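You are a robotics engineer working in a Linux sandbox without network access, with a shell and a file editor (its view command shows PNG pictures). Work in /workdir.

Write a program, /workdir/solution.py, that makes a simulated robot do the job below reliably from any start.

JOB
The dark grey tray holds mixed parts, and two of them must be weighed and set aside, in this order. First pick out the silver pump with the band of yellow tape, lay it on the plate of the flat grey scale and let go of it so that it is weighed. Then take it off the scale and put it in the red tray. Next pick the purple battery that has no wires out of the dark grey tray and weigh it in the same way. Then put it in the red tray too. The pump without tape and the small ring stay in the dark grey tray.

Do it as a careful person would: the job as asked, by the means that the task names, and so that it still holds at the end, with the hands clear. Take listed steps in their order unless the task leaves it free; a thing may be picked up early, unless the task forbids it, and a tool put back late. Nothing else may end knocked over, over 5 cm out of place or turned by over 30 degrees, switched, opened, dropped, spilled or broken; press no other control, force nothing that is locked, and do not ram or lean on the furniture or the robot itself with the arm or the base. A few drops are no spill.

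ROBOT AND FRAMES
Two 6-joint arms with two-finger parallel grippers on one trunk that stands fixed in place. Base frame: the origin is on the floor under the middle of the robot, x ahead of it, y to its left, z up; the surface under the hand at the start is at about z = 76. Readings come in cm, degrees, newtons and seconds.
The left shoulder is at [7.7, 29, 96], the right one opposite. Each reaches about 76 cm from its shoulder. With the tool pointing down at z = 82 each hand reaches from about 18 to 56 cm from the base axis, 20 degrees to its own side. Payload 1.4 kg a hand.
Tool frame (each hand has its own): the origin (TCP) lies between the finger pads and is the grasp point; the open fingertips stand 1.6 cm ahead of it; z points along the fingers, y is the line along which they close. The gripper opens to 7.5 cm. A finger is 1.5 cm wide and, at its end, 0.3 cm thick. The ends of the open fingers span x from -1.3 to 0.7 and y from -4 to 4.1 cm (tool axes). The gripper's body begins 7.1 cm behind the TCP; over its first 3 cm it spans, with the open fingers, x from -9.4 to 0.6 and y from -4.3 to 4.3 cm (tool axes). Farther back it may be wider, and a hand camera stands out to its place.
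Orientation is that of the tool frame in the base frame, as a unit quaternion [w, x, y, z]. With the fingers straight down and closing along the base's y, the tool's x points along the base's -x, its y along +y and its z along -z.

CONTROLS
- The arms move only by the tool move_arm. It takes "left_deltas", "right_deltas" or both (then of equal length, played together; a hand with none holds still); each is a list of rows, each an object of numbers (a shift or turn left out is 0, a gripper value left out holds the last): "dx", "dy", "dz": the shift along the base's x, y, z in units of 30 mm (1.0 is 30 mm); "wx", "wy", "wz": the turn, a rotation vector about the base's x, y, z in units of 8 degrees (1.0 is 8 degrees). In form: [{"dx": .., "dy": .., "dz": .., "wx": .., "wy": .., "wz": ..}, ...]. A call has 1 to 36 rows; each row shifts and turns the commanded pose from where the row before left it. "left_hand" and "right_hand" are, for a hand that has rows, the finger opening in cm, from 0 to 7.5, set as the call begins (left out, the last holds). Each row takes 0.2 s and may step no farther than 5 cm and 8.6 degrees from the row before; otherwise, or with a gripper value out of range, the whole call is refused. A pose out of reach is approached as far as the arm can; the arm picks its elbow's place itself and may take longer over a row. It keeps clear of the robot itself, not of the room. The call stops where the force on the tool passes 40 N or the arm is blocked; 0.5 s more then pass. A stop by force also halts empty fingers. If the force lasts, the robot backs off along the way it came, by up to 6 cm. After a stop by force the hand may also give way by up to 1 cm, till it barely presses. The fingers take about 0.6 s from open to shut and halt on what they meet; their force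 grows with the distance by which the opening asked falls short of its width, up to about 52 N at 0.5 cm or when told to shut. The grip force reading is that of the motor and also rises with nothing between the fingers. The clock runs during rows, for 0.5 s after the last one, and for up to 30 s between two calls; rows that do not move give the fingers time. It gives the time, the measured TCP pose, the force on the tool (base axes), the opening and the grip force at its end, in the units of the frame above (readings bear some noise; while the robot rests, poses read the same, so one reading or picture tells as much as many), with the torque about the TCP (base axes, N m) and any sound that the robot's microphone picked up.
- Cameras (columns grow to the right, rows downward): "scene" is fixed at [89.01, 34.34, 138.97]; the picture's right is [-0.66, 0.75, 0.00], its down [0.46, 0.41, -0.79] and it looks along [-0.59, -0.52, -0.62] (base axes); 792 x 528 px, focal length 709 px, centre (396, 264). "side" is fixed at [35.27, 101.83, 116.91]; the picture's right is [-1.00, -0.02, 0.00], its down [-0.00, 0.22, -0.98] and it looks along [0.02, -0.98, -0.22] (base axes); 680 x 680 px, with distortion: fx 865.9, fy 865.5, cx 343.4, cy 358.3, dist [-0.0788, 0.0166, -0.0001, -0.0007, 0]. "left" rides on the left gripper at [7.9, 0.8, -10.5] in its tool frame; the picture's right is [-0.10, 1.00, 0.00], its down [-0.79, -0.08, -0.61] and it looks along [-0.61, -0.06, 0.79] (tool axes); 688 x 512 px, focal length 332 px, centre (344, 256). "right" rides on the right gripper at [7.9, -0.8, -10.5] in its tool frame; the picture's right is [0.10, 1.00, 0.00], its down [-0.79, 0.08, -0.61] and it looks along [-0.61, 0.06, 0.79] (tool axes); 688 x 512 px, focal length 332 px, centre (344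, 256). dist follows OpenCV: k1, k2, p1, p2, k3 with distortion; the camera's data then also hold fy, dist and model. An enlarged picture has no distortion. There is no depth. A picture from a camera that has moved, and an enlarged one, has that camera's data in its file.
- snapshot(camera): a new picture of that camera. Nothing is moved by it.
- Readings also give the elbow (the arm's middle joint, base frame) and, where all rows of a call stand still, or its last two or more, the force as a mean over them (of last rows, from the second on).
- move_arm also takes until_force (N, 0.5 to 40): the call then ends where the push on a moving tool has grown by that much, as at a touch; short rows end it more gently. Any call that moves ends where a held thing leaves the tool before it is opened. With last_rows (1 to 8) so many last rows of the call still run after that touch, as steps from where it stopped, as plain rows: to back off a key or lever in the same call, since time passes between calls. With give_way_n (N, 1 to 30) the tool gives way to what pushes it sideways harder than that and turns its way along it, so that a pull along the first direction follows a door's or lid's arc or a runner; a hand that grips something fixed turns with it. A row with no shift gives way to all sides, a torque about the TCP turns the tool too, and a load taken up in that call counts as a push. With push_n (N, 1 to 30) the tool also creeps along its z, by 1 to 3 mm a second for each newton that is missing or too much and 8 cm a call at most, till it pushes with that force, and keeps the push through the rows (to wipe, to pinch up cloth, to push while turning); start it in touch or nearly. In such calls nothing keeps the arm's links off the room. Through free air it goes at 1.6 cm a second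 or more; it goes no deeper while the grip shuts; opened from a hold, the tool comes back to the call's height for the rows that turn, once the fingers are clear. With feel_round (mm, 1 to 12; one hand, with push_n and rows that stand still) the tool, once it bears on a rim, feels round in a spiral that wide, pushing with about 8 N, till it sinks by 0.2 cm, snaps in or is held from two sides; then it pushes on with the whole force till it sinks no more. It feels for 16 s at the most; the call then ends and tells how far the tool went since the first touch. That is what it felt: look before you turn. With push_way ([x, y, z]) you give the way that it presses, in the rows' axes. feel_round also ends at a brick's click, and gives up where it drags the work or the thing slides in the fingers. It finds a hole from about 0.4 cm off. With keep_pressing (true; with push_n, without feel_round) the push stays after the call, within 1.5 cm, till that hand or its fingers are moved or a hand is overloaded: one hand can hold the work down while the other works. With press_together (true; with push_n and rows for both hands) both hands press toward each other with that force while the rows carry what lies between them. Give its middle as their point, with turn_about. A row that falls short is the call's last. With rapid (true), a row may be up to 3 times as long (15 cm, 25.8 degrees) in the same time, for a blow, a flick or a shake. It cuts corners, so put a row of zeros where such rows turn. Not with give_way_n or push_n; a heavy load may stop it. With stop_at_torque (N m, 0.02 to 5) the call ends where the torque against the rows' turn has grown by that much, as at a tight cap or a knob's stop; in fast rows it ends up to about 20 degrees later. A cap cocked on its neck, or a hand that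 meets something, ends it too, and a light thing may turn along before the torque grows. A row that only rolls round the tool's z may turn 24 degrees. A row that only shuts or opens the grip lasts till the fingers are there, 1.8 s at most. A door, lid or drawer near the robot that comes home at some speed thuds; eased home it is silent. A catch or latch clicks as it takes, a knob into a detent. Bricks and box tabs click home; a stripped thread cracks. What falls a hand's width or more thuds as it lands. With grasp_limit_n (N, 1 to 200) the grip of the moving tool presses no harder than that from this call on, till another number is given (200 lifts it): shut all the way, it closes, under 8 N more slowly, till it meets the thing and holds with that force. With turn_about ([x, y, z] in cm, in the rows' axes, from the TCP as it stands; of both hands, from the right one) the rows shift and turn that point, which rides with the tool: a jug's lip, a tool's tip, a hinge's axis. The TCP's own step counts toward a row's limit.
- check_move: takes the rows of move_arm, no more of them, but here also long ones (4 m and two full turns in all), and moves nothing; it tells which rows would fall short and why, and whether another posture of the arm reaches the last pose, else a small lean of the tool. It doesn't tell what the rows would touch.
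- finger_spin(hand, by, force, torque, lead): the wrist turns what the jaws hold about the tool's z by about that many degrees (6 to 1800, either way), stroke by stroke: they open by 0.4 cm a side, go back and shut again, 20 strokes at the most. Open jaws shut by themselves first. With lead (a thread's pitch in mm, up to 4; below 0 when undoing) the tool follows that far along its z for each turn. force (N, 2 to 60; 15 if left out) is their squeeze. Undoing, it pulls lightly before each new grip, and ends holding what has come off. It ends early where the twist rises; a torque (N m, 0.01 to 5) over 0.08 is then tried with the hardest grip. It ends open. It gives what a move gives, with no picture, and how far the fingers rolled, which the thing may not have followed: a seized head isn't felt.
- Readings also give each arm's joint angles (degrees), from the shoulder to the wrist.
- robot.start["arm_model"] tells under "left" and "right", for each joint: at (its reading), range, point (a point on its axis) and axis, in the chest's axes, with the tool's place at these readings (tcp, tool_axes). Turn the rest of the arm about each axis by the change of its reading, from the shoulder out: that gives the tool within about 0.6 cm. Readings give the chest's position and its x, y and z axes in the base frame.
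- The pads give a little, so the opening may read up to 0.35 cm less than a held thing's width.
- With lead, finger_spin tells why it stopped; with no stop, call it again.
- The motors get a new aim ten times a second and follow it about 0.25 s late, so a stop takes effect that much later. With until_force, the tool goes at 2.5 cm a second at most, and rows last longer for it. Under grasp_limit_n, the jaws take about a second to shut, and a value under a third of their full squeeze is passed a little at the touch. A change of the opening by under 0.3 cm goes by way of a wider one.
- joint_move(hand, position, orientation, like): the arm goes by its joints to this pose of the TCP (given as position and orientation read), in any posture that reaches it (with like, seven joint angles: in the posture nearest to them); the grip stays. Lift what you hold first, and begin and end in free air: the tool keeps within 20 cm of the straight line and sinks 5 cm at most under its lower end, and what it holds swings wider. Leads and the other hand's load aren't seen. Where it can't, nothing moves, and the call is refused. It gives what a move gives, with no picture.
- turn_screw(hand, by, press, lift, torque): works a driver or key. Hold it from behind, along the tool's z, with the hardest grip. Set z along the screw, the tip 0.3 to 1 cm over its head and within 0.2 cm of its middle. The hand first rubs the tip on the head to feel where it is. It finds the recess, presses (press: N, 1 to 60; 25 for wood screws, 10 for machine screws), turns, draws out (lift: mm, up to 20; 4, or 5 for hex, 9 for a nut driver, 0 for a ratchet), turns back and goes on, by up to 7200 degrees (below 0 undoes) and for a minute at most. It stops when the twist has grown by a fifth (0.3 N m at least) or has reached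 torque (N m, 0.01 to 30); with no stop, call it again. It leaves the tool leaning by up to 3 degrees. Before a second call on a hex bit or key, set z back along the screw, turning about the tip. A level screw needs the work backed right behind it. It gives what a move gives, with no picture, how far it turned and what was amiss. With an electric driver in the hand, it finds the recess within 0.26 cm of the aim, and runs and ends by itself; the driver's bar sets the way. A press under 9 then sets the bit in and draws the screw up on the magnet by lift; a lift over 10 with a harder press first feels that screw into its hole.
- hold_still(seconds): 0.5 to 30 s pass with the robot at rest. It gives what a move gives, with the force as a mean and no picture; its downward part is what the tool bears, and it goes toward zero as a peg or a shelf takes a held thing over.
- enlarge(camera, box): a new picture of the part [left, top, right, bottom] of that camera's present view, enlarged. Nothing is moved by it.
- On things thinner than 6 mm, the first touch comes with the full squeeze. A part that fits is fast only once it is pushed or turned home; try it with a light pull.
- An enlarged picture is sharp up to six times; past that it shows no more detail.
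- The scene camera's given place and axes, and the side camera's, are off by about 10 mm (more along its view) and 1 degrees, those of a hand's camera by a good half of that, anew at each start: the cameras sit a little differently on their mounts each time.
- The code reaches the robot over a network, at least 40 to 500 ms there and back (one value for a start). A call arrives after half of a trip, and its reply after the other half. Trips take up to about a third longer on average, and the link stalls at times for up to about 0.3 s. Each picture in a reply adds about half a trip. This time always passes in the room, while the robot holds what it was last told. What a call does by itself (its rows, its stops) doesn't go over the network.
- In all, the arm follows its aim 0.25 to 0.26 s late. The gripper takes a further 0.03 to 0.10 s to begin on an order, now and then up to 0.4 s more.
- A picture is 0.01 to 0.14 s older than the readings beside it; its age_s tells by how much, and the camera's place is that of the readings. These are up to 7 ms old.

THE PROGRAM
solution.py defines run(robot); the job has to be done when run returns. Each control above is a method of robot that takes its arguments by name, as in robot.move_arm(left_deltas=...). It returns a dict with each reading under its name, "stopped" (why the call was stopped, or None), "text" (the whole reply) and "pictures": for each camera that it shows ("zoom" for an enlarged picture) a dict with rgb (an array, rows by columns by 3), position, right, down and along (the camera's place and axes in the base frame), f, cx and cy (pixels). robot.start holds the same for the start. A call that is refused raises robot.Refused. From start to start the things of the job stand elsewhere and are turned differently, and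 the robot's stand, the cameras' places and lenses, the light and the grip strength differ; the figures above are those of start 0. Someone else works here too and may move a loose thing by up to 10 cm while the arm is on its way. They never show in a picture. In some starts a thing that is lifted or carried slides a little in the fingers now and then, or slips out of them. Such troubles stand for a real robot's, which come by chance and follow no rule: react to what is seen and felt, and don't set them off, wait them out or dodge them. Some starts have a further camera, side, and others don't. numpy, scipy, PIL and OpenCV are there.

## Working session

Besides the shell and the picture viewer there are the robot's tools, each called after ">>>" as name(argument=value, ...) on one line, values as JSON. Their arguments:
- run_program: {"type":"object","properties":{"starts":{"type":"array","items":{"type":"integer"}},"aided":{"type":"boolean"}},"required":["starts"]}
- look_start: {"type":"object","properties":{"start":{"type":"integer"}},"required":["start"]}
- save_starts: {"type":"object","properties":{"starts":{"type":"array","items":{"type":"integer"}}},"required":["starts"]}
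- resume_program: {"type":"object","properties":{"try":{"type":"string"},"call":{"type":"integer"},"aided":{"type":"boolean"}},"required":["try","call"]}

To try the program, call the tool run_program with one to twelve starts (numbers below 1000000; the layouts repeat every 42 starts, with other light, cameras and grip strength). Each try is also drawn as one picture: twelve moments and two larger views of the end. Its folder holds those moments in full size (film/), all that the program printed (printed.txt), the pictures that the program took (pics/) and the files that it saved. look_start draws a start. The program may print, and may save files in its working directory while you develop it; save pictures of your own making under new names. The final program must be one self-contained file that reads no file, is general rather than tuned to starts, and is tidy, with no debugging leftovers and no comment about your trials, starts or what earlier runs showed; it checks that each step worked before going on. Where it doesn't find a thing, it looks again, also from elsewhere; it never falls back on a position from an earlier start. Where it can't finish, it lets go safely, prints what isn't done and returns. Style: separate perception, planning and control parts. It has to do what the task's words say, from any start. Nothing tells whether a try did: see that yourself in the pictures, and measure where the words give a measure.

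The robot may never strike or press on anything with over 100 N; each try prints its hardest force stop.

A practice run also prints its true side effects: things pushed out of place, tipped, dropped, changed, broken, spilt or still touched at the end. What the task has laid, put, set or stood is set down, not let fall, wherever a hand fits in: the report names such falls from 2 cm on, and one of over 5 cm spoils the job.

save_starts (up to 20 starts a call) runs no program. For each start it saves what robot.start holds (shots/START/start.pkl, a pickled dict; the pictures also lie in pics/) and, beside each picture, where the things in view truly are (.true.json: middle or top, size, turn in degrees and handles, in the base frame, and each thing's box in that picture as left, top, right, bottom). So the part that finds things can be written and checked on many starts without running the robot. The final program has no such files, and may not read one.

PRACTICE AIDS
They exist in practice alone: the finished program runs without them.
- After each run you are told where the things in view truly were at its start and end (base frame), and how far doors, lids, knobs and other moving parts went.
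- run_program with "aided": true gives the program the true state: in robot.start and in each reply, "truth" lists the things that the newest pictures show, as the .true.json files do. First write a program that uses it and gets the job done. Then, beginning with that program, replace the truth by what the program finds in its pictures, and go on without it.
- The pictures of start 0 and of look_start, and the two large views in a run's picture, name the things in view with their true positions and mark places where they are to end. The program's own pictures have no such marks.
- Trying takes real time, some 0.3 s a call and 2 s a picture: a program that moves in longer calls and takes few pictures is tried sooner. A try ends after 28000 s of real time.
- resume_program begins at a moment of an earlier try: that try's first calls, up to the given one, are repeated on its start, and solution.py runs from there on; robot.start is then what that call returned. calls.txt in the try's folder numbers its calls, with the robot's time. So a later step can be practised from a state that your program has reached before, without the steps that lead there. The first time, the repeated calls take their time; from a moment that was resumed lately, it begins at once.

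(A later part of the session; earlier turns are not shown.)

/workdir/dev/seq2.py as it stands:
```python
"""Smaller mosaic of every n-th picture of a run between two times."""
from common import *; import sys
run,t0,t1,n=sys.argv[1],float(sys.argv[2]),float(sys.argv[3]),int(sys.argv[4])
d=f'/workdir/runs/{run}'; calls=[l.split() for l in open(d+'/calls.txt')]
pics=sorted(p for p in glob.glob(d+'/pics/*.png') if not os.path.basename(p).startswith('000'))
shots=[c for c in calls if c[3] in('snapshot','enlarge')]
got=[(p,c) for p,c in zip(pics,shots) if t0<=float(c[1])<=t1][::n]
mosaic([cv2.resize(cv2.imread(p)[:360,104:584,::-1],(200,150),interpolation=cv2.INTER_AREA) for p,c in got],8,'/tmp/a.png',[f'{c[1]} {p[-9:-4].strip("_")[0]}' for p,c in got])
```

View /tmp/s1.png

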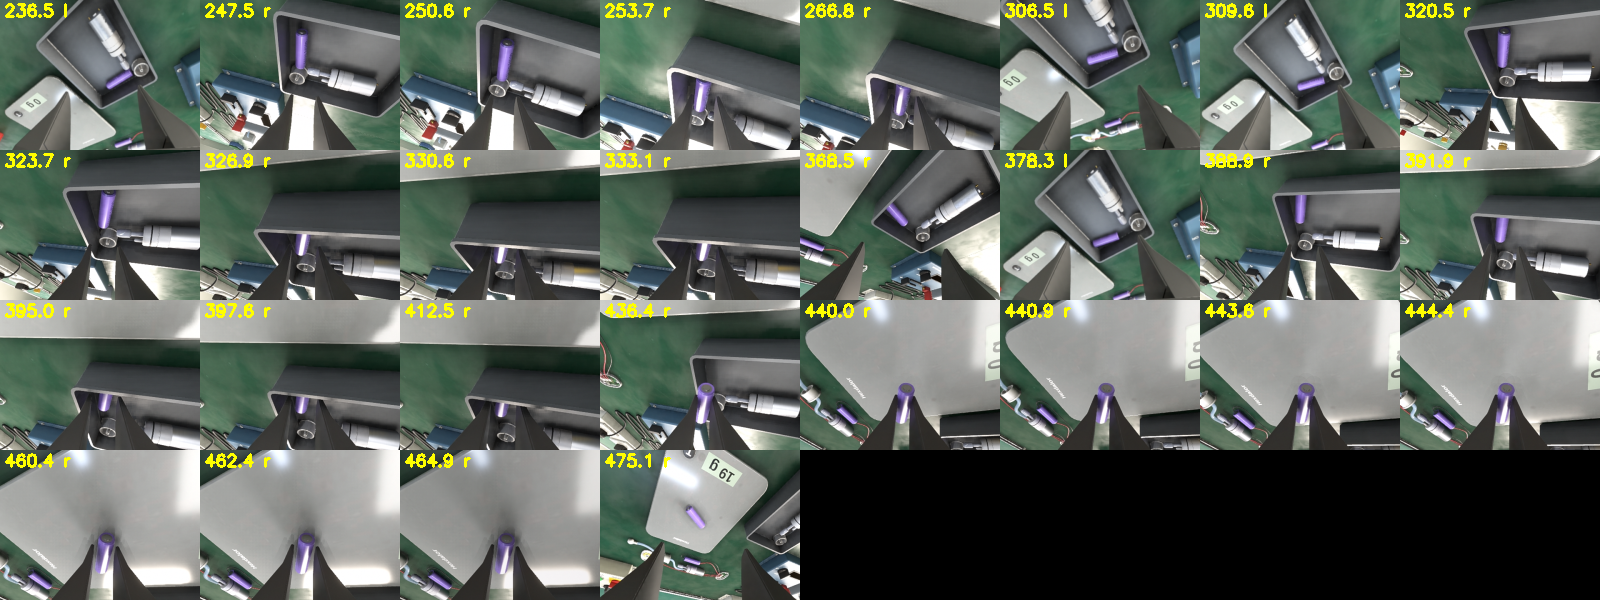

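View /tmp/s2.png

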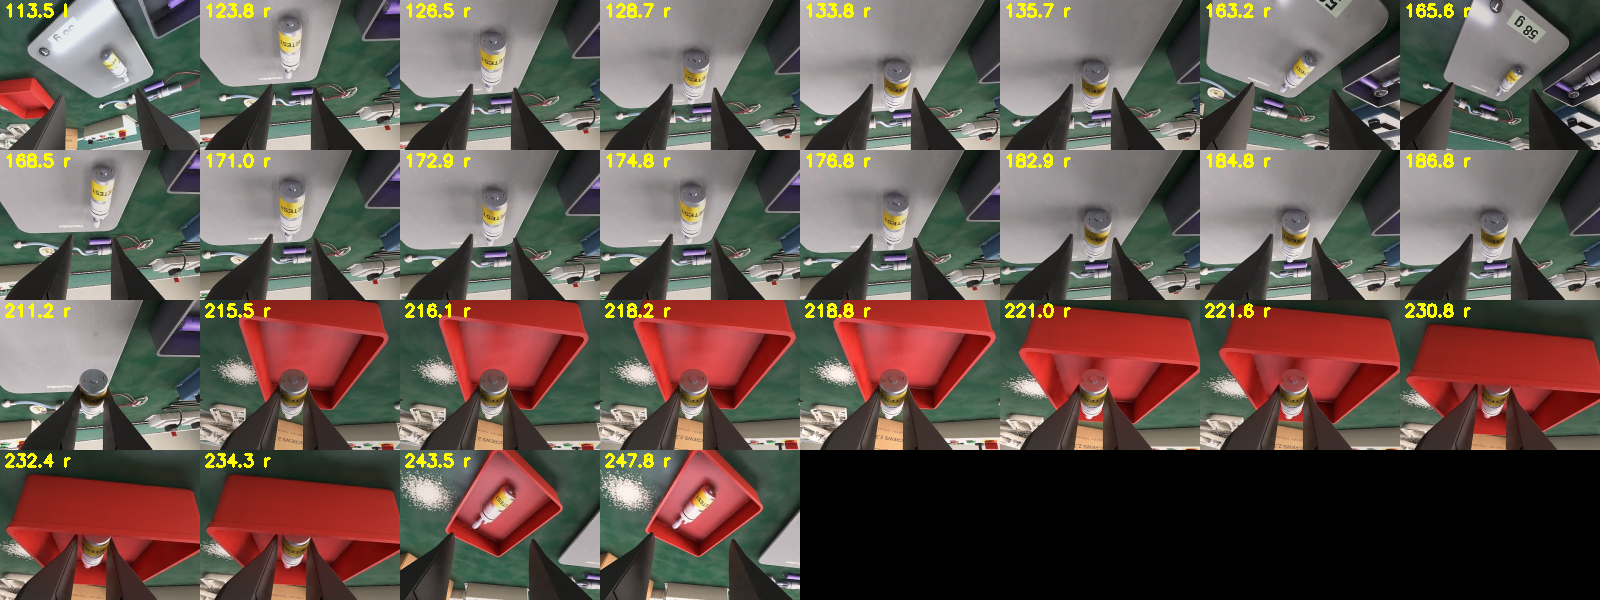

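>>> run_program(starts=[7595,7639,7682,7725,7768,7811,123457,250001,404041,555777,777123,987654])

```text
start 7595: the program ran to its end; ended at 360 s after 282 calls; force stops 0; side effects: none; picture: runs/047_start7595/film.png
truly, at the start (base frame, cm): yellow-taped pump middle [50.0, 9.5, 77.5], turned -4.0 degrees; bench scale pan top [59.8, -5.0, 77.8], turned -90.0 degrees; reject tray middle [50.2, -27.6, 78.0], turned -33.0 degrees; bare battery cell middle [55.4, 11.9, 77.0], turned -89.0 degrees; bench scale tare button middle [49.4, -10.5, 77.9], slid to -0.0 (shut 0.0, open 0.2); tester vent valve middle [62.6, 46.3, 80.9], turned to 0.0 degrees (shut 0.0, open 90.0); tester run button middle [62.6, 51.7, 80.2], slid to -0.0 (shut 0.0, open 0.3); bare pump middle [49.4, 14.6, 77.5], turned 0.0 degrees; bench scale middle [58.0, -5.0, 76.9], turned -90.0 degrees; pump tray middle [50.0, 12.0, 78.0], turned -90.0 degrees; charger power switch middle [62.6, 25.0, 80.5], turned to 0.0 degrees (shut 0.0, open 90.0)
truly, at the end (base frame, cm): yellow-taped pump middle [50.1, -26.9, 77.5], turned 55.0 degrees; bench scale pan top [59.8, -5.0, 77.8], turned -90.0 degrees; reject tray middle [50.2, -27.6, 78.0], turned -33.0 degrees; bare battery cell middle [50.9, -30.9, 77.0], turned 56.0 degrees; bare pump middle [49.4, 14.6, 77.5], turned 0.0 degrees; tester vent valve middle [62.6, 46.3, 80.9], turned to 0.0 degrees (shut 0.0, open 90.0); tester run button middle [62.6, 51.7, 80.2], slid to -0.0 (shut 0.0, open 0.3); pump tray middle [50.0, 12.0, 78.0], turned -90.0 degrees; charger power switch middle [62.6, 25.0, 80.5], turned to 0.0 degrees (shut 0.0, open 90.0); bench scale tare button middle [49.4, -10.5, 77.9], slid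 to -0.0 (shut 0.0, open 0.2); spare bottle collar middle [55.6, 16.1, 77.1], turned -90.0 degrees
truly, parts that move: bench scale tare button slides from 0 (shut) to 2 (open) mm: -0 at the start, -0 to -0 on the way, -0 at the end; tester vent valve turns from 0 (shut) to 90 (open) degrees: 0 at the start, 0 to 0 on the way, 0 at the end; tester run button slides from 0 (shut) to 3 (open) mm: -0 at the start, -0 to -0 on the way, -0 at the end; charger power switch turns from 0 (shut) to 90 (open) degrees: 0 at the start, 0 to 0 on the way, 0 at the end; charger contact slide slides from 0 (shut) to 16 (open) mm: 16 at the start, 16 to 16 on the way, 16 at the end; counter zero button slides from 0 (shut) to 3 (open) mm: -0 at the start, -0 to -0 on the way, -0 at the end; red stop button slides from 0 (shut) to 3 (open) mm: -0 at the start, -0 to -0 on the way, -0 at the end

start 7639: the program ran to its end; ended at 390 s after 295 calls; force stops 0; side effects: none; picture: runs/047_start7639/film.png
truly, at the start (base frame, cm): yellow-taped pump middle [45.0, 9.5, 77.5], turned -4.0 degrees; bench scale pan top [54.8, -5.0, 77.8], turned -90.0 degrees; reject tray middle [44.2, -36.7, 78.0], turned -93.0 degrees; bare battery cell middle [50.4, 11.9, 77.0], turned -89.0 degrees; bench scale tare button middle [44.4, -10.5, 77.9], slid to -0.0 (shut 0.0, open 0.2); bench scale middle [53.0, -5.0, 76.9], turned -90.0 degrees; tester vent valve middle [57.6, 46.3, 80.9], turned to 0.0 degrees (shut 0.0, open 90.0); tester run button middle [57.6, 51.7, 80.2], slid to -0.0 (shut 0.0, open 0.3); bare pump middle [44.4, 14.6, 77.5], turned 0.0 degrees; charger power switch middle [57.6, 25.0, 80.5], turned to 0.0 degrees (shut 0.0, open 90.0);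 pump tray middle [45.0, 12.0, 78.0], turned -90.0 degrees; charger contact slide middle [64.0, 33.6, 81.4], slid to 1.6 (shut 0.0, open 1.6); laid-out set's intake weight middle [69.9, -15.8, 76.7], turned 90.0 degrees; spare bottle collar middle [50.6, 16.1, 77.1], turned -90.0 degrees
truly, at the end (base frame, cm): yellow-taped pump middle [44.6, -35.7, 77.5], turned -4.0 degrees; bench scale pan top [54.8, -5.0, 77.8], turned -90.0 degrees; reject tray middle [44.2, -36.7, 78.0], turned -93.0 degrees; bare battery cell middle [41.8, -39.2, 77.0], turned 177.0 degrees; tester vent valve middle [57.6, 46.3, 80.9], turned to 0.0 degrees (shut 0.0, open 90.0); tester run button middle [57.6, 51.7, 80.2], slid to -0.0 (shut 0.0, open 0.3); bare pump middle [44.4, 14.6, 77.5], turned 0.0 degrees; charger power switch middle [57.6, 25.0, 80.5], turned to 0.0 degrees (shut 0.0, open 90.0); pump tray middle [45.0, 12.0, 78.0], turned -90.0 degrees; spare bottle collar middle [50.6, 16.1, 77.1], turned -90.0 degrees; bench scale tare button middle [44.4, -10.5, 77.9], slid to -0.0 (shut 0.0, open 0.2); charger contact slide middle [64.0, 33.6, 81.4], slid to 1.6 (shut 0.0, open 1.6)
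truly, parts that move: bench scale tare button slides from 0 (shut) to 2 (open) mm: -0 at the start, -0 to -0 on the way, -0 at the end; tester vent valve turns from 0 (shut) to 90 (open) degrees: 0 at the start, 0 to 0 on the way, 0 at the end; tester run button slides from 0 (shut) to 3 (open) mm: -0 at the start, -0 to -0 on the way, -0 at the end; charger power switch turns from 0 (shut) to 90 (open) degrees: 0 at the start, 0 to 0 on the way, 0 at the end; charger contact slide slides from 0 (shut) to 16 (open) mm: 16 at the start, 16 to 16 on the way, 16 at the end

start 7682: the program ran to its end; ended at 359 s after 261 calls; force stops 0; side effects: none; picture: runs/047_start7682/film.png
truly, at the start (base frame, cm): yellow-taped pump middle [28.6, 35.0, 77.5], turned 41.0 degrees; bench scale pan top [45.8, 31.7, 77.8], turned -45.0 degrees; reject tray middle [40.0, 2.8, 78.0], turned 169.0 degrees; bare battery cell middle [30.8, 40.5, 77.0], turned -44.0 degrees; spare bottle collar middle [27.9, 43.6, 77.1], turned -45.0 degrees; pump tray middle [26.9, 36.8, 78.0], turned -45.0 degrees; bare pump middle [24.6, 38.2, 77.5], turned 45.0 degrees; charger power switch middle [26.6, 54.9, 80.5], turned to 0.0 degrees (shut 0.0, open 90.0); bench scale middle [44.5, 30.4, 76.9], turned -45.0 degrees; black cell lead middle [48.5, 49.4, 76.3]; charger contact slide middle [25.0, 65.5, 81.4], slid to 1.6 (shut 0.0, open 1.6); red cell lead middle [46.9, 52.9, 76.4]; black motor lead middle [47.4, 55.7, 76.9]; laid-out set's battery cell middle [51.9, 46.9, 76.7], turned 135.0 degrees; bench scale tare button middle [42.4, 20.4, 77.9], slid to -0.0 (shut 0.0, open 0.2); laid-out set's switch panel middle [44.9, 59.0, 76.4], turned 45.0 degrees
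truly, at the end (base frame, cm): yellow-taped pump middle [40.3, 3.7, 77.5], turned 48.0 degrees; bench scale pan top [45.8, 31.7, 77.8], turned -45.0 degrees; reject tray middle [40.0, 2.7, 78.0], turned 169.0 degrees; bare battery cell middle [40.3, -1.0, 77.0], turned 34.0 degrees; spare bottle collar middle [27.9, 43.6, 77.1], turned -45.0 degrees; bare pump middle [24.6, 38.2, 77.5], turned 45.0 degrees; pump tray middle [26.9, 36.8, 78.0], turned -45.0 degrees; charger power switch middle [26.6, 54.9, 80.5], turned to 0.0 degrees (shut 0.0, open 90.0); charger contact slide middle [25.0, 65.5, 81.4], slid to 1.6 (shut 0.0, open 1.6); bench scale middle [44.5, 30.4, 76.9], turned -45.0 degrees; red cell lead middle [46.9, 52.9, 76.4]; black cell lead middle [48.5, 49.4, 76.3]; black motor lead middle [47.4, 55.7, 76.9]; laid-out set's switch panel middle [44.9, 59.0, 76.4], turned 45.0 degrees; bench scale tare button middle [42.4, 20.4, 77.9], slid to -0.0 (shut 0.0, open 0.2); laid-out set's battery cell middle [51.9, 46.9, 76.7], turned 135.0 degrees
truly, parts that move: charger power switch turns from 0 (shut) to 90 (open) degrees: 0 at the start, 0 to 0 on the way, 0 at the end; charger contact slide slides from 0 (shut) to 16 (open) mm: 16 at the start, 16 to 16 on the way, 16 at the end; bench scale tare button slides from 0 (shut) to 2 (open) mm: -0 at the start, -0 to -0 on the way, -0 at the end
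Trying anew with the bare battery: it is not where it was

start 7725: the program ran to its end; ended at 316 s after 267 calls; force stops 0; side effects: none; picture: runs/047_start7725/film.png
truly, at the start (base frame, cm): yellow-taped pump middle [45.0, 4.5, 77.5], turned -4.0 degrees; bench scale pan top [54.8, -10.0, 77.8], turned -90.0 degrees; reject tray middle [47.0, -36.4, 78.0], turned 172.0 degrees; bare battery cell middle [50.4, 6.9, 77.0], turned -89.0 degrees; bench scale tare button middle [44.4, -15.5, 77.9], slid to -0.0 (shut 0.0, open 0.2); bench scale middle [53.0, -10.0, 76.9], turned -90.0 degrees; tester vent valve middle [57.6, 41.3, 80.9], turned to 0.0 degrees (shut 0.0, open 90.0); tester run button middle [57.6, 46.7, 80.2], slid to -0.0 (shut 0.0, open 0.3); pump tray middle [45.0, 7.0, 78.0], turned -90.0 degrees; bare pump middle [44.4, 9.6, 77.5], turned 0.0 degrees; charger power switch middle [57.6, 20.0, 80.5], turned to 0.0 degrees (shut 0.0, open 90.0); spare bottle collar middle [50.6, 11.1, 77.1], turned -90.0 degrees; charger contact slide middle [64.0, 28.6, 81.4], slid to 1.6 (shut 0.0, open 1.6); tester clamp slide middle [65.2, 56.4, 81.9], slid to 2.0 (shut 0.0, open 2.0)
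truly, at the end (base frame, cm): yellow-taped pump middle [48.7, -36.5, 77.5], turned 66.0 degrees; bench scale pan top [54.8, -10.0, 77.8], turned -90.0 degrees; reject tray middle [47.0, -36.4, 78.0], turned 172.0 degrees; bare battery cell middle [44.6, -36.1, 77.0], turned -113.0 degrees; tester vent valve middle [57.6, 41.3, 80.9], turned to 0.0 degrees (shut 0.0, open 90.0); tester run button middle [57.6, 46.7, 80.2], slid to -0.0 (shut 0.0, open 0.3); bench scale tare button middle [44.4, -15.5, 77.9], slid to -0.0 (shut 0.0, open 0.2); charger power switch middle [57.6, 20.0, 80.5], turned to 0.0 degrees (shut 0.0, open 90.0); bare pump middle [44.4, 9.6, 77.5], turned 0.0 degrees; charger contact slide middle [64.0, 28.6, 81.4], slid to 1.6 (shut 0.0, open 1.6); spare bottle collar middle [50.6, 11.1, 77.1], turned -90.0 degrees; pump tray middle [45.0, 7.0, 78.0], turned -90.0 degrees; bench scale middle [53.0, -10.0, 76.9], turned -90.0 degrees
truly, parts that move: bench scale tare button slides from 0 (shut) to 2 (open) mm: -0 at the start, -0 to -0 on the way, -0 at the end; tester vent valve turns from 0 (shut) to 90 (open) degrees: 0 at the start, 0 to 0 on the way, 0 at the end; tester run button slides from 0 (shut) to 3 (open) mm: -0 at the start, -0 to -0 on the way, -0 at the end; charger power switch turns from 0 (shut) to 90 (open) degrees: 0 at the start, 0 to 0 on the way, 0 at the end; charger contact slide slides from 0 (shut) to 16 (open) mm: 16 at the start, 16 to 16 on the way, 16 at the end; tester clamp slide slides from 0 (shut) to 20 (open) mm: 20 at the start, 20 to 20 on the way, 20 at the end; counter zero button slides from 0 (shut) to 3 (open) mm: -0 at the start, -0 to -0 on the way, -0 at the end; red stop button slides from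 0 (shut) to 3 (open) mm: -0 at the start, -0 to -0 on the way, -0 at the end

start 7768: the program ran to its end; ended at 360 s after 289 calls; force stops 0; side effects: none; picture: runs/047_start7768/film.png
truly, at the start (base frame, cm): yellow-taped pump middle [45.0, 9.5, 77.5], turned -4.0 degrees; bench scale pan top [54.8, -5.0, 77.8], turned -90.0 degrees; reject tray middle [48.1, -30.4, 78.0], turned 47.0 degrees; bare battery cell middle [50.4, 11.9, 77.0], turned -89.0 degrees; bench scale tare button middle [44.4, -10.5, 77.9], slid to -0.0 (shut 0.0, open 0.2); bench scale middle [53.0, -5.0, 76.9], turned -90.0 degrees; tester vent valve middle [57.6, 46.3, 80.9], turned to 0.0 degrees (shut 0.0, open 90.0); tester run button middle [57.6, 51.7, 80.2], slid to -0.0 (shut 0.0, open 0.3); pump tray middle [45.0, 12.0, 78.0], turned -90.0 degrees; bare pump middle [44.4, 14.6, 77.5], turned 0.0 degrees; charger power switch middle [57.6, 25.0, 80.5], turned to 0.0 degrees (shut 0.0, open 90.0); charger contact slide middle [64.0, 33.6, 81.4], slid to 1.6 (shut 0.0, open 1.6); spare bottle collar middle [50.6, 16.1, 77.1], turned -90.0 degrees
truly, at the end (base frame, cm): yellow-taped pump middle [45.6, -33.8, 77.5], turned -43.0 degrees; bench scale pan top [54.8, -5.0, 77.8], turned -90.0 degrees; reject tray middle [48.1, -30.4, 78.0], turned 47.0 degrees; bare battery cell middle [48.1, -26.9, 77.0], turned 137.0 degrees; bare pump middle [44.4, 14.6, 77.5], turned 0.0 degrees; charger power switch middle [57.6, 25.0, 80.5], turned to 0.0 degrees (shut 0.0, open 90.0); pump tray middle [45.0, 12.0, 78.0], turned -90.0 degrees; spare bottle collar middle [50.6, 16.1, 77.1], turned -90.0 degrees; bench scale tare button middle [44.4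, -10.5, 77.9], slid to -0.0 (shut 0.0, open 0.2); charger contact slide middle [64.0, 33.6, 81.4], slid to 1.6 (shut 0.0, open 1.6)
truly, parts that move: bench scale tare button slides from 0 (shut) to 2 (open) mm: -0 at the start, -0 to -0 on the way, -0 at the end; tester vent valve turns from 0 (shut) to 90 (open) degrees: 0 at the start, 0 to 0 on the way, 0 at the end; tester run button slides from 0 (shut) to 3 (open) mm: -0 at the start, -0 to -0 on the way, -0 at the end; charger power switch turns from 0 (shut) to 90 (open) degrees: 0 at the start, 0 to 0 on the way, 0 at the end; charger contact slide slides from 0 (shut) to 16 (open) mm: 16 at the start, 16 to 16 on the way, 16 at the end; counter zero button slides from 0 (shut) to 3 (open) mm: -0 at the start, -0 to -0 on the way, -0 at the end; red stop button slides from 0 (shut) to 3 (open) mm: -0 at the start, -0 to -0 on the way, -0 at the end; green start button slides from 0 (shut) to 3 (open) mm: -0 at the start, -0 to -0 on the way, -0 at the end

start 7811: the program ran to its end; ended at 347 s after 280 calls; force stops 0; side effects: none; picture: runs/047_start7811/film.png
truly, at the start (base frame, cm): yellow-taped pump middle [45.0, 4.5, 77.5], turned -4.0 degrees; bench scale pan top [54.8, -10.0, 77.8], turned -90.0 degrees; reject tray middle [37.7, -33.6, 78.0], turned 174.0 degrees; bare battery cell middle [50.4, 6.9, 77.0], turned -89.0 degrees; bench scale tare button middle [44.4, -15.5, 77.9], slid to -0.0 (shut 0.0, open 0.2); bench scale middle [53.0, -10.0, 76.9], turned -90.0 degrees; tester vent valve middle [57.6, 41.3, 80.9], turned to 0.0 degrees (shut 0.0, open 90.0); tester run button middle [57.6, 46.7, 80.2], slid to -0.0 (shut 0.0, open 0.3); pump tray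 middle [45.0, 7.0, 78.0], turned -90.0 degrees; bare pump middle [44.4, 9.6, 77.5], turned 0.0 degrees; charger power switch middle [57.6, 20.0, 80.5], turned to 0.0 degrees (shut 0.0, open 90.0); spare bottle collar middle [50.6, 11.1, 77.1], turned -90.0 degrees; charger contact slide middle [64.0, 28.6, 81.4], slid to 1.6 (shut 0.0, open 1.6); tester clamp slide middle [65.2, 56.4, 81.9], slid to 2.0 (shut 0.0, open 2.0)
truly, at the end (base frame, cm): yellow-taped pump middle [39.1, -33.4, 77.5], turned 70.0 degrees; bench scale pan top [54.8, -10.0, 77.8], turned -90.0 degrees; reject tray middle [37.7, -33.6, 78.0], turned 174.0 degrees; bare battery cell middle [35.3, -31.4, 77.0], turned -96.0 degrees; tester vent valve middle [57.6, 41.3, 80.9], turned to 0.0 degrees (shut 0.0, open 90.0); tester run button middle [57.6, 46.7, 80.2], slid to -0.0 (shut 0.0, open 0.3); bench scale tare button middle [44.4, -15.5, 77.9], slid to -0.0 (shut 0.0, open 0.2); bare pump middle [44.4, 9.6, 77.5], turned 0.0 degrees; charger power switch middle [57.6, 20.0, 80.5], turned to 0.0 degrees (shut 0.0, open 90.0); charger contact slide middle [64.0, 28.6, 81.4], slid to 1.6 (shut 0.0, open 1.6); spare bottle collar middle [50.6, 11.1, 77.1], turned -90.0 degrees; pump tray middle [45.0, 7.0, 78.0], turned -90.0 degrees; tester clamp slide middle [65.2, 56.4, 81.9], slid to 2.0 (shut 0.0, open 2.0)
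truly, parts that move: bench scale tare button slides from 0 (shut) to 2 (open) mm: -0 at the start, -0 to -0 on the way, -0 at the end; tester vent valve turns from 0 (shut) to 90 (open) degrees: 0 at the start, 0 to 0 on the way, 0 at the end; tester run button slides from 0 (shut) to 3 (open) mm: -0 at the start, -0 to -0 on the way, -0 at the end; charger power switch turns from 0 (shut) to 90 (open) degrees: 0 at the start, 0 to 0 on the way, 0 at the end; charger contact slide slides from 0 (shut) to 16 (open) mm: 16 at the start, 16 to 16 on the way, 16 at the end; tester clamp slide slides from 0 (shut) to 20 (open) mm: 20 at the start, 20 to 20 on the way, 20 at the end

start 123457: the program ran to its end; ended at 373 s after 269 calls; force stops 0; side effects: none; picture: runs/047_start123457/film.png
truly, at the start (base frame, cm): yellow-taped pump middle [45.0, 19.5, 77.5], turned -4.0 degrees; bench scale pan top [54.8, 5.0, 77.8], turned -90.0 degrees; reject tray middle [40.8, -23.8, 78.0], turned 78.0 degrees; bare battery cell middle [50.4, 21.9, 77.0], turned -89.0 degrees; bench scale tare button middle [44.4, -0.5, 77.9], slid to -0.0 (shut 0.0, open 0.2); bench scale middle [53.0, 5.0, 76.9], turned -90.0 degrees; bare pump middle [44.4, 24.6, 77.5], turned 0.0 degrees; tester vent valve middle [57.6, 56.3, 80.9], turned to 0.0 degrees (shut 0.0, open 90.0); pump tray middle [45.0, 22.0, 78.0], turned -90.0 degrees; charger power switch middle [57.6, 35.0, 80.5], turned to 0.0 degrees (shut 0.0, open 90.0); spare bottle collar middle [50.6, 26.1, 77.1], turned -90.0 degrees; charger contact slide middle [64.0, 43.6, 81.4], slid to 1.6 (shut 0.0, open 1.6)
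truly, at the end (base frame, cm): yellow-taped pump middle [41.7, -25.1, 77.5], turned -12.0 degrees; bench scale pan top [54.8, 5.0, 77.8], turned -90.0 degrees; reject tray middle [40.8, -23.8, 78.0], turned 78.0 degrees; bare battery cell middle [44.1, -22.0, 77.0], turned 168.0 degrees; bare pump middle [44.4, 24.6, 77.5], turned 0.0 degrees; pump tray middle [45.0, 22.0, 78.0], turned -90.0 degrees; spare bottle collar middle [50.6, 26.1, 77.1], turned -90.0 degrees; charger power switch middle [57.6, 35.0, 80.5], turned to 0.0 degrees (shut 0.0, open 90.0); charger contact slide middle [64.0, 43.6, 81.4], slid to 1.6 (shut 0.0, open 1.6)
truly, parts that move: bench scale tare button slides from 0 (shut) to 2 (open) mm: -0 at the start, -0 to -0 on the way, -0 at the end; tester vent valve turns from 0 (shut) to 90 (open) degrees: 0 at the start, 0 to 0 on the way, 0 at the end; charger power switch turns from 0 (shut) to 90 (open) degrees: 0 at the start, 0 to 0 on the way, 0 at the end; charger contact slide slides from 0 (shut) to 16 (open) mm: 16 at the start, 16 to 16 on the way, 16 at the end; tester run button slides from 0 (shut) to 3 (open) mm: -0 at the start, -0 to -0 on the way, -0 at the end

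start 250001: the program ran to its end; ended at 379 s after 267 calls; force stops 0; side effects: none; picture: runs/047_start250001/film.png
truly, at the start (base frame, cm): yellow-taped pump middle [45.0, 4.5, 77.5], turned -4.0 degrees; bench scale pan top [54.8, -10.0, 77.8], turned -90.0 degrees; reject tray middle [43.4, -37.2, 78.0], turned 13.0 degrees; bare battery cell middle [50.4, 6.9, 77.0], turned -89.0 degrees; bench scale tare button middle [44.4, -15.5, 77.9], slid to -0.0 (shut 0.0, open 0.2); bench scale middle [53.0, -10.0, 76.9], turned -90.0 degrees; tester vent valve middle [57.6, 41.3, 80.9], turned to 0.0 degrees (shut 0.0, open 90.0); tester run button middle [57.6, 46.7, 80.2], slid to -0.0 (shut 0.0, open 0.3); pump tray middle [45.0, 7.0, 78.0], turned -90.0 degrees; charger power switch middle [57.6, 20.0, 80.5], turned to 0.0 degrees (shut 0.0, open 90.0); charger contact slide middle [64.0, 28.6, 81.4], slid to 1.6 (shut 0.0, open 1.6); bare pump middle [44.4, 9.6, 77.5], turned 0.0 degrees; laid-out set's intake weight middle [69.9, -20.8, 76.7], turned 90.0 degrees; intake tube middle [70.7, -15.7, 76.8]; spare bottle collar middle [50.6, 11.1, 77.1], turned -90.0 degrees
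truly, at the end (base frame, cm): yellow-taped pump middle [42.1, -38.0, 77.5], turned -78.0 degrees; bench scale pan top [54.8, -10.0, 77.8], turned -90.0 degrees; reject tray middle [43.4, -37.2, 78.0], turned 13.0 degrees; bare battery cell middle [46.2, -39.2, 77.0], turned 103.0 degrees; tester vent valve middle [57.6, 41.3, 80.9], turned to 0.0 degrees (shut 0.0, open 90.0); tester run button middle [57.6, 46.7, 80.2], slid to -0.0 (shut 0.0, open 0.3); bench scale tare button middle [44.4, -15.5, 77.9], slid to -0.0 (shut 0.0, open 0.2); bare pump middle [44.4, 9.6, 77.5], turned 0.0 degrees; charger power switch middle [57.6, 20.0, 80.5], turned to 0.0 degrees (shut 0.0, open 90.0); charger contact slide middle [64.0, 28.6, 81.4], slid to 1.6 (shut 0.0, open 1.6); spare bottle collar middle [50.6, 11.1, 77.1], turned -90.0 degrees; pump tray middle [45.0, 7.0, 78.0], turned -90.0 degrees
truly, parts that move: bench scale tare button slides from 0 (shut) to 2 (open) mm: -0 at the start, -0 to -0 on the way, -0 at the end; tester vent valve turns from 0 (shut) to 90 (open) degrees: 0 at the start, 0 to 0 on the way, 0 at the end; tester run button slides from 0 (shut) to 3 (open) mm: -0 at the start, -0 to -0 on the way, -0 at the end; charger power switch turns from 0 (shut) to 90 (open) degrees: 0 at the start, 0 to 0 on the way, 0 at the end; charger contact slide slides from 0 (shut) to 16 (open) mm: 16 at the start, 16 to 16 on the way, 16 at the end; tester clamp slide slides from 0 (shut) to 20 (open) mm: 20 at the start, 20 to 20 on the way, 20 at the end

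start 404041: the program ran to its end; ended at 436 s after 271 calls; force stops 0; side effects: none; picture: runs/047_start404041/film.png
truly, at the start (base frame, cm): yellow-taped pump middle [45.0, 4.5, 77.5], turned -4.0 degrees; bench scale pan top [54.8, -10.0, 77.8], turned -90.0 degrees; reject tray middle [50.3, -40.9, 78.0], turned 50.0 degrees; bare battery cell middle [50.4, 6.9, 77.0], turned -89.0 degrees; bench scale tare button middle [44.4, -15.5, 77.9], slid to -0.0 (shut 0.0, open 0.2); bench scale middle [53.0, -10.0, 76.9], turned -90.0 degrees; tester vent valve middle [57.6, 41.3, 80.9], turned to 0.0 degrees (shut 0.0, open 90.0); tester run button middle [57.6, 46.7, 80.2], slid to -0.0 (shut 0.0, open 0.3); pump tray middle [45.0, 7.0, 78.0], turned -90.0 degrees; bare pump middle [44.4, 9.6, 77.5], turned 0.0 degrees; charger power switch middle [57.6, 20.0, 80.5], turned to 0.0 degrees (shut 0.0, open 90.0); charger contact slide middle [64.0, 28.6, 81.4], slid to 1.6 (shut 0.0, open 1.6); tester clamp slide middle [65.2, 56.4, 81.9], slid to 2.0 (shut 0.0, open 2.0); spare bottle collar middle [50.6, 11.1, 77.1], turned -90.0 degrees; laid-out set's intake weight middle [69.9, -20.8, 76.7], turned 90.0 degrees; intake tube middle [70.7, -15.7, 76.8]
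truly, at the end (base frame, cm): yellow-taped pump middle [49.9, -42.3, 77.5], turned -40.0 degrees; bench scale pan top [54.8, -10.0, 77.8], turned -90.0 degrees; reject tray middle [50.3, -40.9, 78.0], turned 50.0 degrees; bare battery cell middle [50.0, -37.5, 77.0], turned 140.0 degrees; tester vent valve middle [57.6, 41.3, 80.9], turned to 0.0 degrees (shut 0.0, open 90.0); tester run button middle [57.6, 46.7, 80.2], slid to -0.0 (shut 0.0, open 0.3); bench scale tare button middle [44.4, -15.5, 77.9], slid to -0.0 (shut 0.0, open 0.2); bare pump middle [44.4, 9.6, 77.5], turned 0.0 degrees; charger power switch middle [57.6, 20.0, 80.5], turned to 0.0 degrees (shut 0.0, open 90.0); charger contact slide middle [64.0, 28.6, 81.4], slid to 1.6 (shut 0.0, open 1.6); spare bottle collar middle [50.6, 11.1, 77.1], turned -90.0 degrees; pump tray middle [45.0, 7.0, 78.0], turned -90.0 degrees
truly, parts that move: bench scale tare button slides from 0 (shut) to 2 (open) mm: -0 at the start, -0 to -0 on the way, -0 at the end; tester vent valve turns from 0 (shut) to 90 (open) degrees: 0 at the start, 0 to 0 on the way, 0 at the end; tester run button slides from 0 (shut) to 3 (open) mm: -0 at the start, -0 to -0 on the way, -0 at the end; charger power switch turns from 0 (shut) to 90 (open) degrees: 0 at the start, 0 to 0 on the way, 0 at the end; charger contact slide slides from 0 (shut) to 16 (open) mm: 16 at the start, 16 to 16 on the way, 16 at the end; tester clamp slide slides from 0 (shut) to 20 (open) mm: 20 at the start, 20 to 20 on the way, 20 at the end; counter zero button slides from 0 (shut) to 3 (open) mm: -0 at the start, -0 to -0 on the way, -0 at the end; red stop button slides from 0 (shut) to 3 (open) mm: -0 at the start, -0 to -0 on the way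, -0 at the end

start 555777: the program ran to its end; ended at 397 s after 290 calls; force stops 0; side effects: none; picture: runs/047_start555777/film.png
truly, at the start (base frame, cm): yellow-taped pump middle [50.0, 14.5, 77.5], turned -4.0 degrees; bench scale pan top [59.8, 0.0, 77.8], turned -90.0 degrees; reject tray middle [36.3, -17.0, 78.0], turned -134.0 degrees; bare battery cell middle [55.4, 16.9, 77.0], turned -89.0 degrees; bench scale tare button middle [49.4, -5.5, 77.9], slid to -0.0 (shut 0.0, open 0.2); bench scale middle [58.0, 0.0, 76.9], turned -90.0 degrees; pump tray middle [50.0, 17.0, 78.0], turned -90.0 degrees; bare pump middle [49.4, 19.6, 77.5], turned 0.0 degrees; tester vent valve middle [62.6, 51.3, 80.9], turned to 0.0 degrees (shut 0.0, open 90.0); tester run button middle [62.6, 56.7, 80.2], slid to -0.0 (shut 0.0, open 0.3)
truly, at the end (base frame, cm): yellow-taped pump middle [35.9, -18.3, 77.5], turned -44.0 degrees; bench scale pan top [59.8, 0.0, 77.8], turned -90.0 degrees; reject tray middle [36.3, -17.0, 78.0], turned -134.0 degrees; bare battery cell middle [36.2, -13.5, 77.0], turned -43.0 degrees; bare pump middle [49.4, 19.6, 77.5], turned 0.0 degrees; pump tray middle [50.0, 17.0, 78.0], turned -90.0 degrees; spare bottle collar middle [55.6, 21.1, 77.1], turned -90.0 degrees; tester vent valve middle [62.6, 51.3, 80.9], turned to 0.0 degrees (shut 0.0, open 90.0); charger power switch middle [62.6, 30.0, 80.5], turned to 0.0 degrees (shut 0.0, open 90.0); tester run button middle [62.6, 56.7, 80.2], slid to -0.0 (shut 0.0, open 0.3)
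truly, parts that move: bench scale tare button slides from 0 (shut) to 2 (open) mm: -0 at the start, -0 to -0 on the way, -0 at the end; tester vent valve turns from 0 (shut) to 90 (open) degrees: 0 at the start, 0 to 0 on the way, 0 at the end; tester run button slides from 0 (shut) to 3 (open) mm: -0 at the start, -0 to -0 on the way, -0 at the end; charger power switch turns from 0 (shut) to 90 (open) degrees: 0 at the start, 0 to 0 on the way, 0 at the end; charger contact slide slides from 0 (shut) to 16 (open) mm: 16 at the start, 16 to 16 on the way, 16 at the end

start 777123: the program ran to its end; ended at 123 s after 73 calls; force stops 0; side effects: none; picture: runs/047_start777123/film.png
truly, at the start (base frame, cm): yellow-taped pump middle [45.0, 4.5, 77.5], turned -4.0 degrees; bench scale pan top [54.8, -10.0, 77.8], turned -90.0 degrees; reject tray middle [47.0, -36.4, 78.0], turned 172.0 degrees; bare battery cell middle [50.4, 6.9, 77.0], turned -89.0 degrees; bare pump middle [44.4, 9.6, 77.5], turned 0.0 degrees; bench scale tare button middle [44.4, -15.5, 77.9], slid to -0.0 (shut 0.0, open 0.2); pump tray middle [45.0, 7.0, 78.0], turned -90.0 degrees; spare bottle collar middle [50.6, 11.1, 77.1], turned -90.0 degrees; bench scale middle [53.0, -10.0, 76.9], turned -90.0 degrees; charger power switch middle [57.6, 20.0, 80.5], turned to 0.0 degrees (shut 0.0, open 90.0); charger contact slide middle [64.0, 28.6, 81.4], slid to 1.6 (shut 0.0, open 1.6)
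truly, at the end (base frame, cm): yellow-taped pump middle [45.0, 4.5, 77.5], turned -4.0 degrees; bench scale pan top [54.8, -10.0, 77.8], turned -90.0 degrees; reject tray middle [47.0, -36.4, 78.0], turned 172.0 degrees; bare battery cell middle [50.4, 6.9, 77.0], turned -89.0 degrees; tester vent valve middle [57.6, 41.3, 80.9], turned to 0.0 degrees (shut 0.0, open 90.0); tester run button middle [57.6, 46.7, 80.2], slid to -0.0 (shut 0.0, open 0.3); bench scale tare button middle [44.4, -15.5, 77.9], slid to -0.0 (shut 0.0, open 0.2); charger power switch middle [57.6, 20.0, 80.5], turned to 0.0 degrees (shut 0.0, open 90.0); bare pump middle [44.4, 9.6, 77.5], turned 0.0 degrees; charger contact slide middle [64.0, 28.6, 81.4], slid to 1.6 (shut 0.0, open 1.6); spare bottle collar middle [50.6, 11.1, 77.1], turned -90.0 degrees; pump tray middle [45.0, 7.0, 78.0], turned -90.0 degrees
truly, parts that move: bench scale tare button slides from 0 (shut) to 2 (open) mm: -0 at the start, -0 to -0 on the way, -0 at the end; charger power switch turns from 0 (shut) to 90 (open) degrees: 0 at the start, 0 to 0 on the way, 0 at the end; charger contact slide slides from 0 (shut) to 16 (open) mm: 16 at the start, 16 to 16 on the way, 16 at the end; tester vent valve turns from 0 (shut) to 90 (open) degrees: 0 at the start, 0 to 0 on the way, 0 at the end; tester run button slides from 0 (shut) to 3 (open) mm: -0 at the start, -0 to -0 on the way, -0 at the end; tester clamp slide slides from 0 (shut) to 20 (open) mm: 20 at the start, 20 to 20 on the way, 20 at the end; red stop button slides from 0 (shut) to 3 (open) mm: -0 at the start, -0 to -0 on the way, -0 at the end; counter zero button slides from 0 (shut) to 3 (open) mm: -0 at the start, -0 to -0 on the way, -0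 at the end
Stopping: the dark grey tray was not found
Not done: bringing the taped pump to the scale.
Not done: bringing the taped pump to the red tray.
Not done: bringing the bare battery to the scale.
Not done: bringing the bare battery to the red tray.

start 987654: the program ran to its end; ended at 446 s after 305 calls; force stops 0; side effects: none; picture: runs/047_start987654/film.png
truly, at the start (base frame, cm): yellow-taped pump middle [50.0, 9.5, 77.5], turned -4.0 degrees; bench scale pan top [59.8, -5.0, 77.8], turned -90.0 degrees; reject tray middle [54.3, -33.4, 78.0], turned -8.0 degrees; bare battery cell middle [55.4, 11.9, 77.0], turned -89.0 degrees; bench scale tare button middle [49.4, -10.5, 77.9], slid to -0.0 (shut 0.0, open 0.2); bench scale middle [58.0, -5.0, 76.9], turned -90.0 degrees; tester vent valve middle [62.6, 46.3, 80.9], turned to 0.0 degrees (shut 0.0, open 90.0); tester run button middle [62.6, 51.7, 80.2], slid to -0.0 (shut 0.0, open 0.3); pump tray middle [50.0, 12.0, 78.0], turned -90.0 degrees; bare pump middle [49.4, 14.6, 77.5], turned 0.0 degrees; charger power switch middle [62.6, 25.0, 80.5], turned to 0.0 degrees (shut 0.0, open 90.0)
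truly, at the end (base frame, cm): yellow-taped pump middle [55.9, -33.2, 77.5], turned 67.0 degrees; bench scale pan top [59.8, -5.0, 77.8], turned -90.0 degrees; reject tray middle [54.3, -33.4, 78.0], turned -8.0 degrees; bare battery cell middle [52.2, -30.8, 77.0], turned 82.0 degrees; tester vent valve middle [62.6, 46.3, 80.9], turned to 0.0 degrees (shut 0.0, open 90.0); bare pump middle [49.4, 14.6, 77.5], turned 0.0 degrees; pump tray middle [50.0, 12.0, 78.0], turned -90.0 degrees; charger power switch middle [62.6, 25.0, 80.5], turned to 0.0 degrees (shut 0.0, open 90.0); bench scale tare button middle [49.4, -10.5, 77.9], slid to -0.0 (shut 0.0, open 0.2); spare bottle collar middle [55.6, 16.1, 77.1], turned -90.0 degrees
truly, parts that move: bench scale tare button slides from 0 (shut) to 2 (open) mm: -0 at the start, -0 to -0 on the way, -0 at the end; tester vent valve turns from 0 (shut) to 90 (open) degrees: 0 at the start, 0 to 0 on the way, 0 at the end; tester run button slides from 0 (shut) to 3 (open) mm: -0 at the start, -0 to -0 on the way, -0 at the end; charger power switch turns from 0 (shut) to 90 (open) degrees: 0 at the start, 0 to 0 on the way, 0 at the end; counter zero button slides from 0 (shut) to 3 (open) mm: -0 at the start, -0 to -0 on the way, -0 at the end; red stop button slides from 0 (shut) to 3 (open) mm: -0 at the start, -0 to -0 on the way, -0 at the end; charger contact slide slides from 0 (shut) to 16 (open) mm: 16 at the start, 16 to 16 on the way, 16 at the end; green start button slides from 0 (shut) to 3 (open) mm: -0 at the start, -0 to -0 on the way, -0 at the end
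Trying anew with the taped pump: stopped in row 9 (right hand): the held thing left the tool; the commanded pose is now the measured one
```

```bash
cd /workdir/dev; python3 seq2.py 047_start777123 0 130 1; cp /tmp/a.png /tmp/s1.png; ls ../runs/047_start777123/pics | head -80; cat common.py; cat ed.py; cat build.py
```

```text
000_left.json
000_left.png
000_right.json
000_right.png
000_scene.json
000_scene.png
000_side.json
000_side.png
002_left.json
002_left.png
005_right.json
005_right.png
007_right.json
007_right.png
010_right.json
010_right.png
014_left.json
014_left.png
016_left.json
016_left.png
019_left.json
019_left.png
021_left.json
021_left.png
024_left.json
024_left.png
026_left.json
026_left.png
029_left.json
029_left.png
033_right.json
033_right.png
037_left.json
037_left.png
039_left.json
039_left.png
042_left.json
042_left.png
045_right.json
045_right.png
048_right.json
048_right.png
051_left.json
051_left.png
054_left.json
054_left.png
056_left.json
056_left.png
060_right.json
060_right.png
062_right.json
062_right.png
066_left.json
066_left.png
069_left.json
069_left.png
071_left.json
071_left.png
075_right.json
075_right.png
077_right.json
077_right.png
081_left.json
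081_left.png
084_left.json
084_left.png
086_left.json
086_left.png
090_right.json
090_right.png
import pickle, json, glob, os, numpy as np, cv2
def load(s): return pickle.load(open(f'/workdir/shots/{s}/start.pkl','rb'))
def truth(s):
    T={}
    for f in glob.glob(f'/workdir/shots/{s}/pics/*.true.json'):
        for t in json.load(open(f))['things']: T[t['name']]=t
    return T
def mosaic(ims,cols,path,labels=None):
    h=max(i.shape[0] for i in ims); w=max(i.shape[1] for i in ims)
    rows=(len(ims)+cols-1)//cols
    M=np.zeros((rows*h,cols*w,3),np.uint8)
    for k,i in enumerate(ims):
        i=np.ascontiguousarray(i).copy()
        if labels: cv2.putText(i,str(labels[k]),(4,16),0,0.55,(255,255,0),2)
        M[k//cols*h:k//cols*h+i.shape[0],k%cols*w:k%cols*w+i.shape[1]]=i
    cv2.imwrite(path,M[...,::-1])
def data(run): return pickle.load(open(f'/workdir/runs/{run}/data.pkl','rb'))
def sub(path, old, new, n=1):
    path='/workdir/'+path
    s=open(path).read(); assert s.count(old)==n,(path,old,s.count(old)); open(path,'w').write(s.replace(old,new))
G='src/10_geometry.py'; S='src/20_shapes.py'; P='src/30_perception.py'; L='src/40_planning.py'; C='src/50_control.py'; D='src/devlog.py'
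import glob,sys
src=''.join(open(f).read() for f in sorted(glob.glob('/workdir/src/[0-9]*.py')))
open('/workdir/dev/sol.py','w').write(src)
if len(sys.argv)>1:
    open('/workdir/solution.py','w').write(src+(open('/workdir/src/devlog.py').read() if sys.argv[1]=='dev' else ''))
```

View /tmp/s1.png

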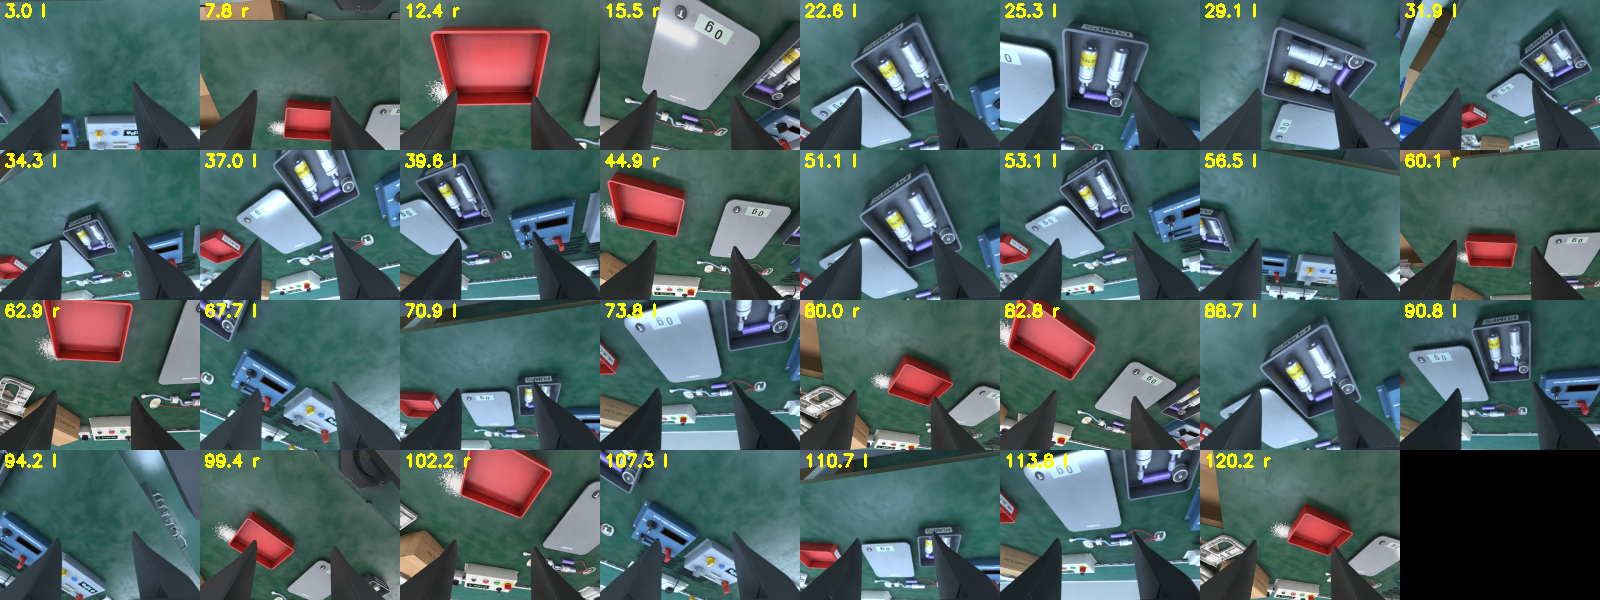

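```bash
cd /workdir/dev; cat ../runs/047_start777123/pics/014_left.json; echo; cat ../runs/047_start777123/pics/000_left.json; echo; ls ../shots | wc -l; ls ../runs/047_start777123; head -5 ../runs/047_start777123/calls.txt | cut -c1-300; cat rp.py | head -60; nproc
```

```text
{"position": [33.47, 14.34, 98.44], "right": [0.5859, 0.8103, 0.0066], "down": [0.5946, -0.4354, 0.6759], "along": [0.5506, -0.3921, -0.7369], "f": 332.1, "cx": 344.0, "cy": 256.0, "age_s": 0.037}
{"position": [23.58, 11.71, 109.8], "right": [0.1028, 0.9947, 0.0072], "down": [0.7869, -0.0858, 0.6111], "along": [0.6084, -0.0572, -0.7916], "f": 332.1, "cx": 344.0, "cy": 256.0, "age_s": 0.027}
31
calls.txt
film
film.png
pics
printed.txt
solution.py
1 2.9 s move_arm
2 3.0 s snapshot
3 7.7 s move_arm
4 7.8 s snapshot
5 12.3 s move_arm
"""Replay of logged perception calls."""
from common import *; from sol import *; import sol
np.set_printoptions(precision=2,suppress=True,linewidth=220)
_C={}
def log(run):
    if run not in _C:
        _C.clear(); _C[run]=pickle.load(open(f'/workdir/runs/{run}/log.pkl','rb'))
    return _C[run]
def shot(run,k):
    s=dict(log(run)['shots'][k]); s['rgb']=cv2.imdecode(s['rgb'],1); return s
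def state(run,st):
    sc=Scene(); named={o.name:o for o in sc.fixtures+sc.parts+[Bench,sc.bystander]}
    def ob(o):
        if isinstance(o,list): return [ob(x) for x in o]
        if isinstance(o,tuple) and o and isinstance(o[0],str):
            if o[0]=='pic':
                P=Picture(shot(run,o[1])); P.k=o[1]; P.hidden=np.unpackbits(o[2]).reshape(P.hidden.shape)>0; return P
            x=named[o[1]]
            if o[0]=='fix':
                if x is not Bench: x.place=o[2]
            else: x.holder=ob(o[2]); x.local=o[3]
            return x
        return o
    e=object.__new__(Eye); e.__dict__.update({k:ob(v) for k,v in st['eye'].items()})
    return e,[ob(a) for a in st['args']]
def calls(run,name=None,pic=None):
    return [c for c in log(run)['calls'] if (name is None or c[0]==name) and (pic is None or (isinstance(c[1]['args'][0],tuple) and c[1]['args'][0][1]==pic))]
def dots(im,P,placing,pts,col,Z=1):
    for u,v in P.pixels(apply(placing,pts[:,:3])):
        cv2.circle(im,(int(((u+.5)*Z-.5)*8),int(((v+.5)*Z-.5)*8)),6,col,-1,cv2.LINE_AA,3)
def overlay(run,pic,Z=1,crop=None,post=True):
    im=cv2.resize(shot(run,pic)['rgb'],None,fx=Z,fy=Z,interpolation=cv2.INTER_CUBIC); c0=None
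    for c in calls(run,pic=pic):
        e,a=state(run,c[2] if post else c[1]); P=a[0]; o=a[1]; cam=e.camera(P)
        if c[0]=='held_part':
            pl=inv(e.mount)@towards(inv(a[2]),e.mount[:3,3]); dots(im,P,pl,o.outline(inv(pl)[:3,3]),(0,255,0),Z); c0=P.pixels(pl[:3,3])
        elif isinstance(o,Part):
            if o.holder is not None:
                pl=inv(cam)@towards(o.place,cam[:3,3]); dots(im,P,pl,o.outline(inv(pl)[:3,3]),(0,255,0),Z); c0=P.pixels(pl[:3,3])
        elif o.place is not None: dots(im,P,inv(cam)@o.place,o.outline((inv(o.place)@cam)[:3,3]),(0,255,255),Z)
    if crop and c0 is not None:
        x,y=np.clip(c0*Z-crop/2,0,np.array(im.shape[1::-1])-crop).astype(int); im=im[y:y+crop,x:x+crop]
    return im
def show(items,cols=3,Z=1,crop=None,path='/tmp/a.png',scale=1):
    ims=[overlay(r,k,Z,crop) for r,k in items]
    if scale!=1: ims=[cv2.resize(i,None,fx=scale,fy=scale,interpolation=cv2.INTER_AREA) for i in ims]
    mosaic(ims,cols,path,[f'{r} {k}' for r,k in items])
if __name__=='__main__':
    import sys
    items=[];opt=dict()
    for a in sys.argv[1:]:
        if '=' in a: k,v=a.split('='); opt[k]=eval(v)
        elif '_' in a: run=a
        else: items.append((run,int(a)))
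    show(items,**opt)
2
```

>>> save_starts(starts=[777123])

```text
shots/777123: start.pkl, pics/000_scene.true.json, pics/000_right.true.json, pics/000_left.true.json, pics/000_side.true.json
```

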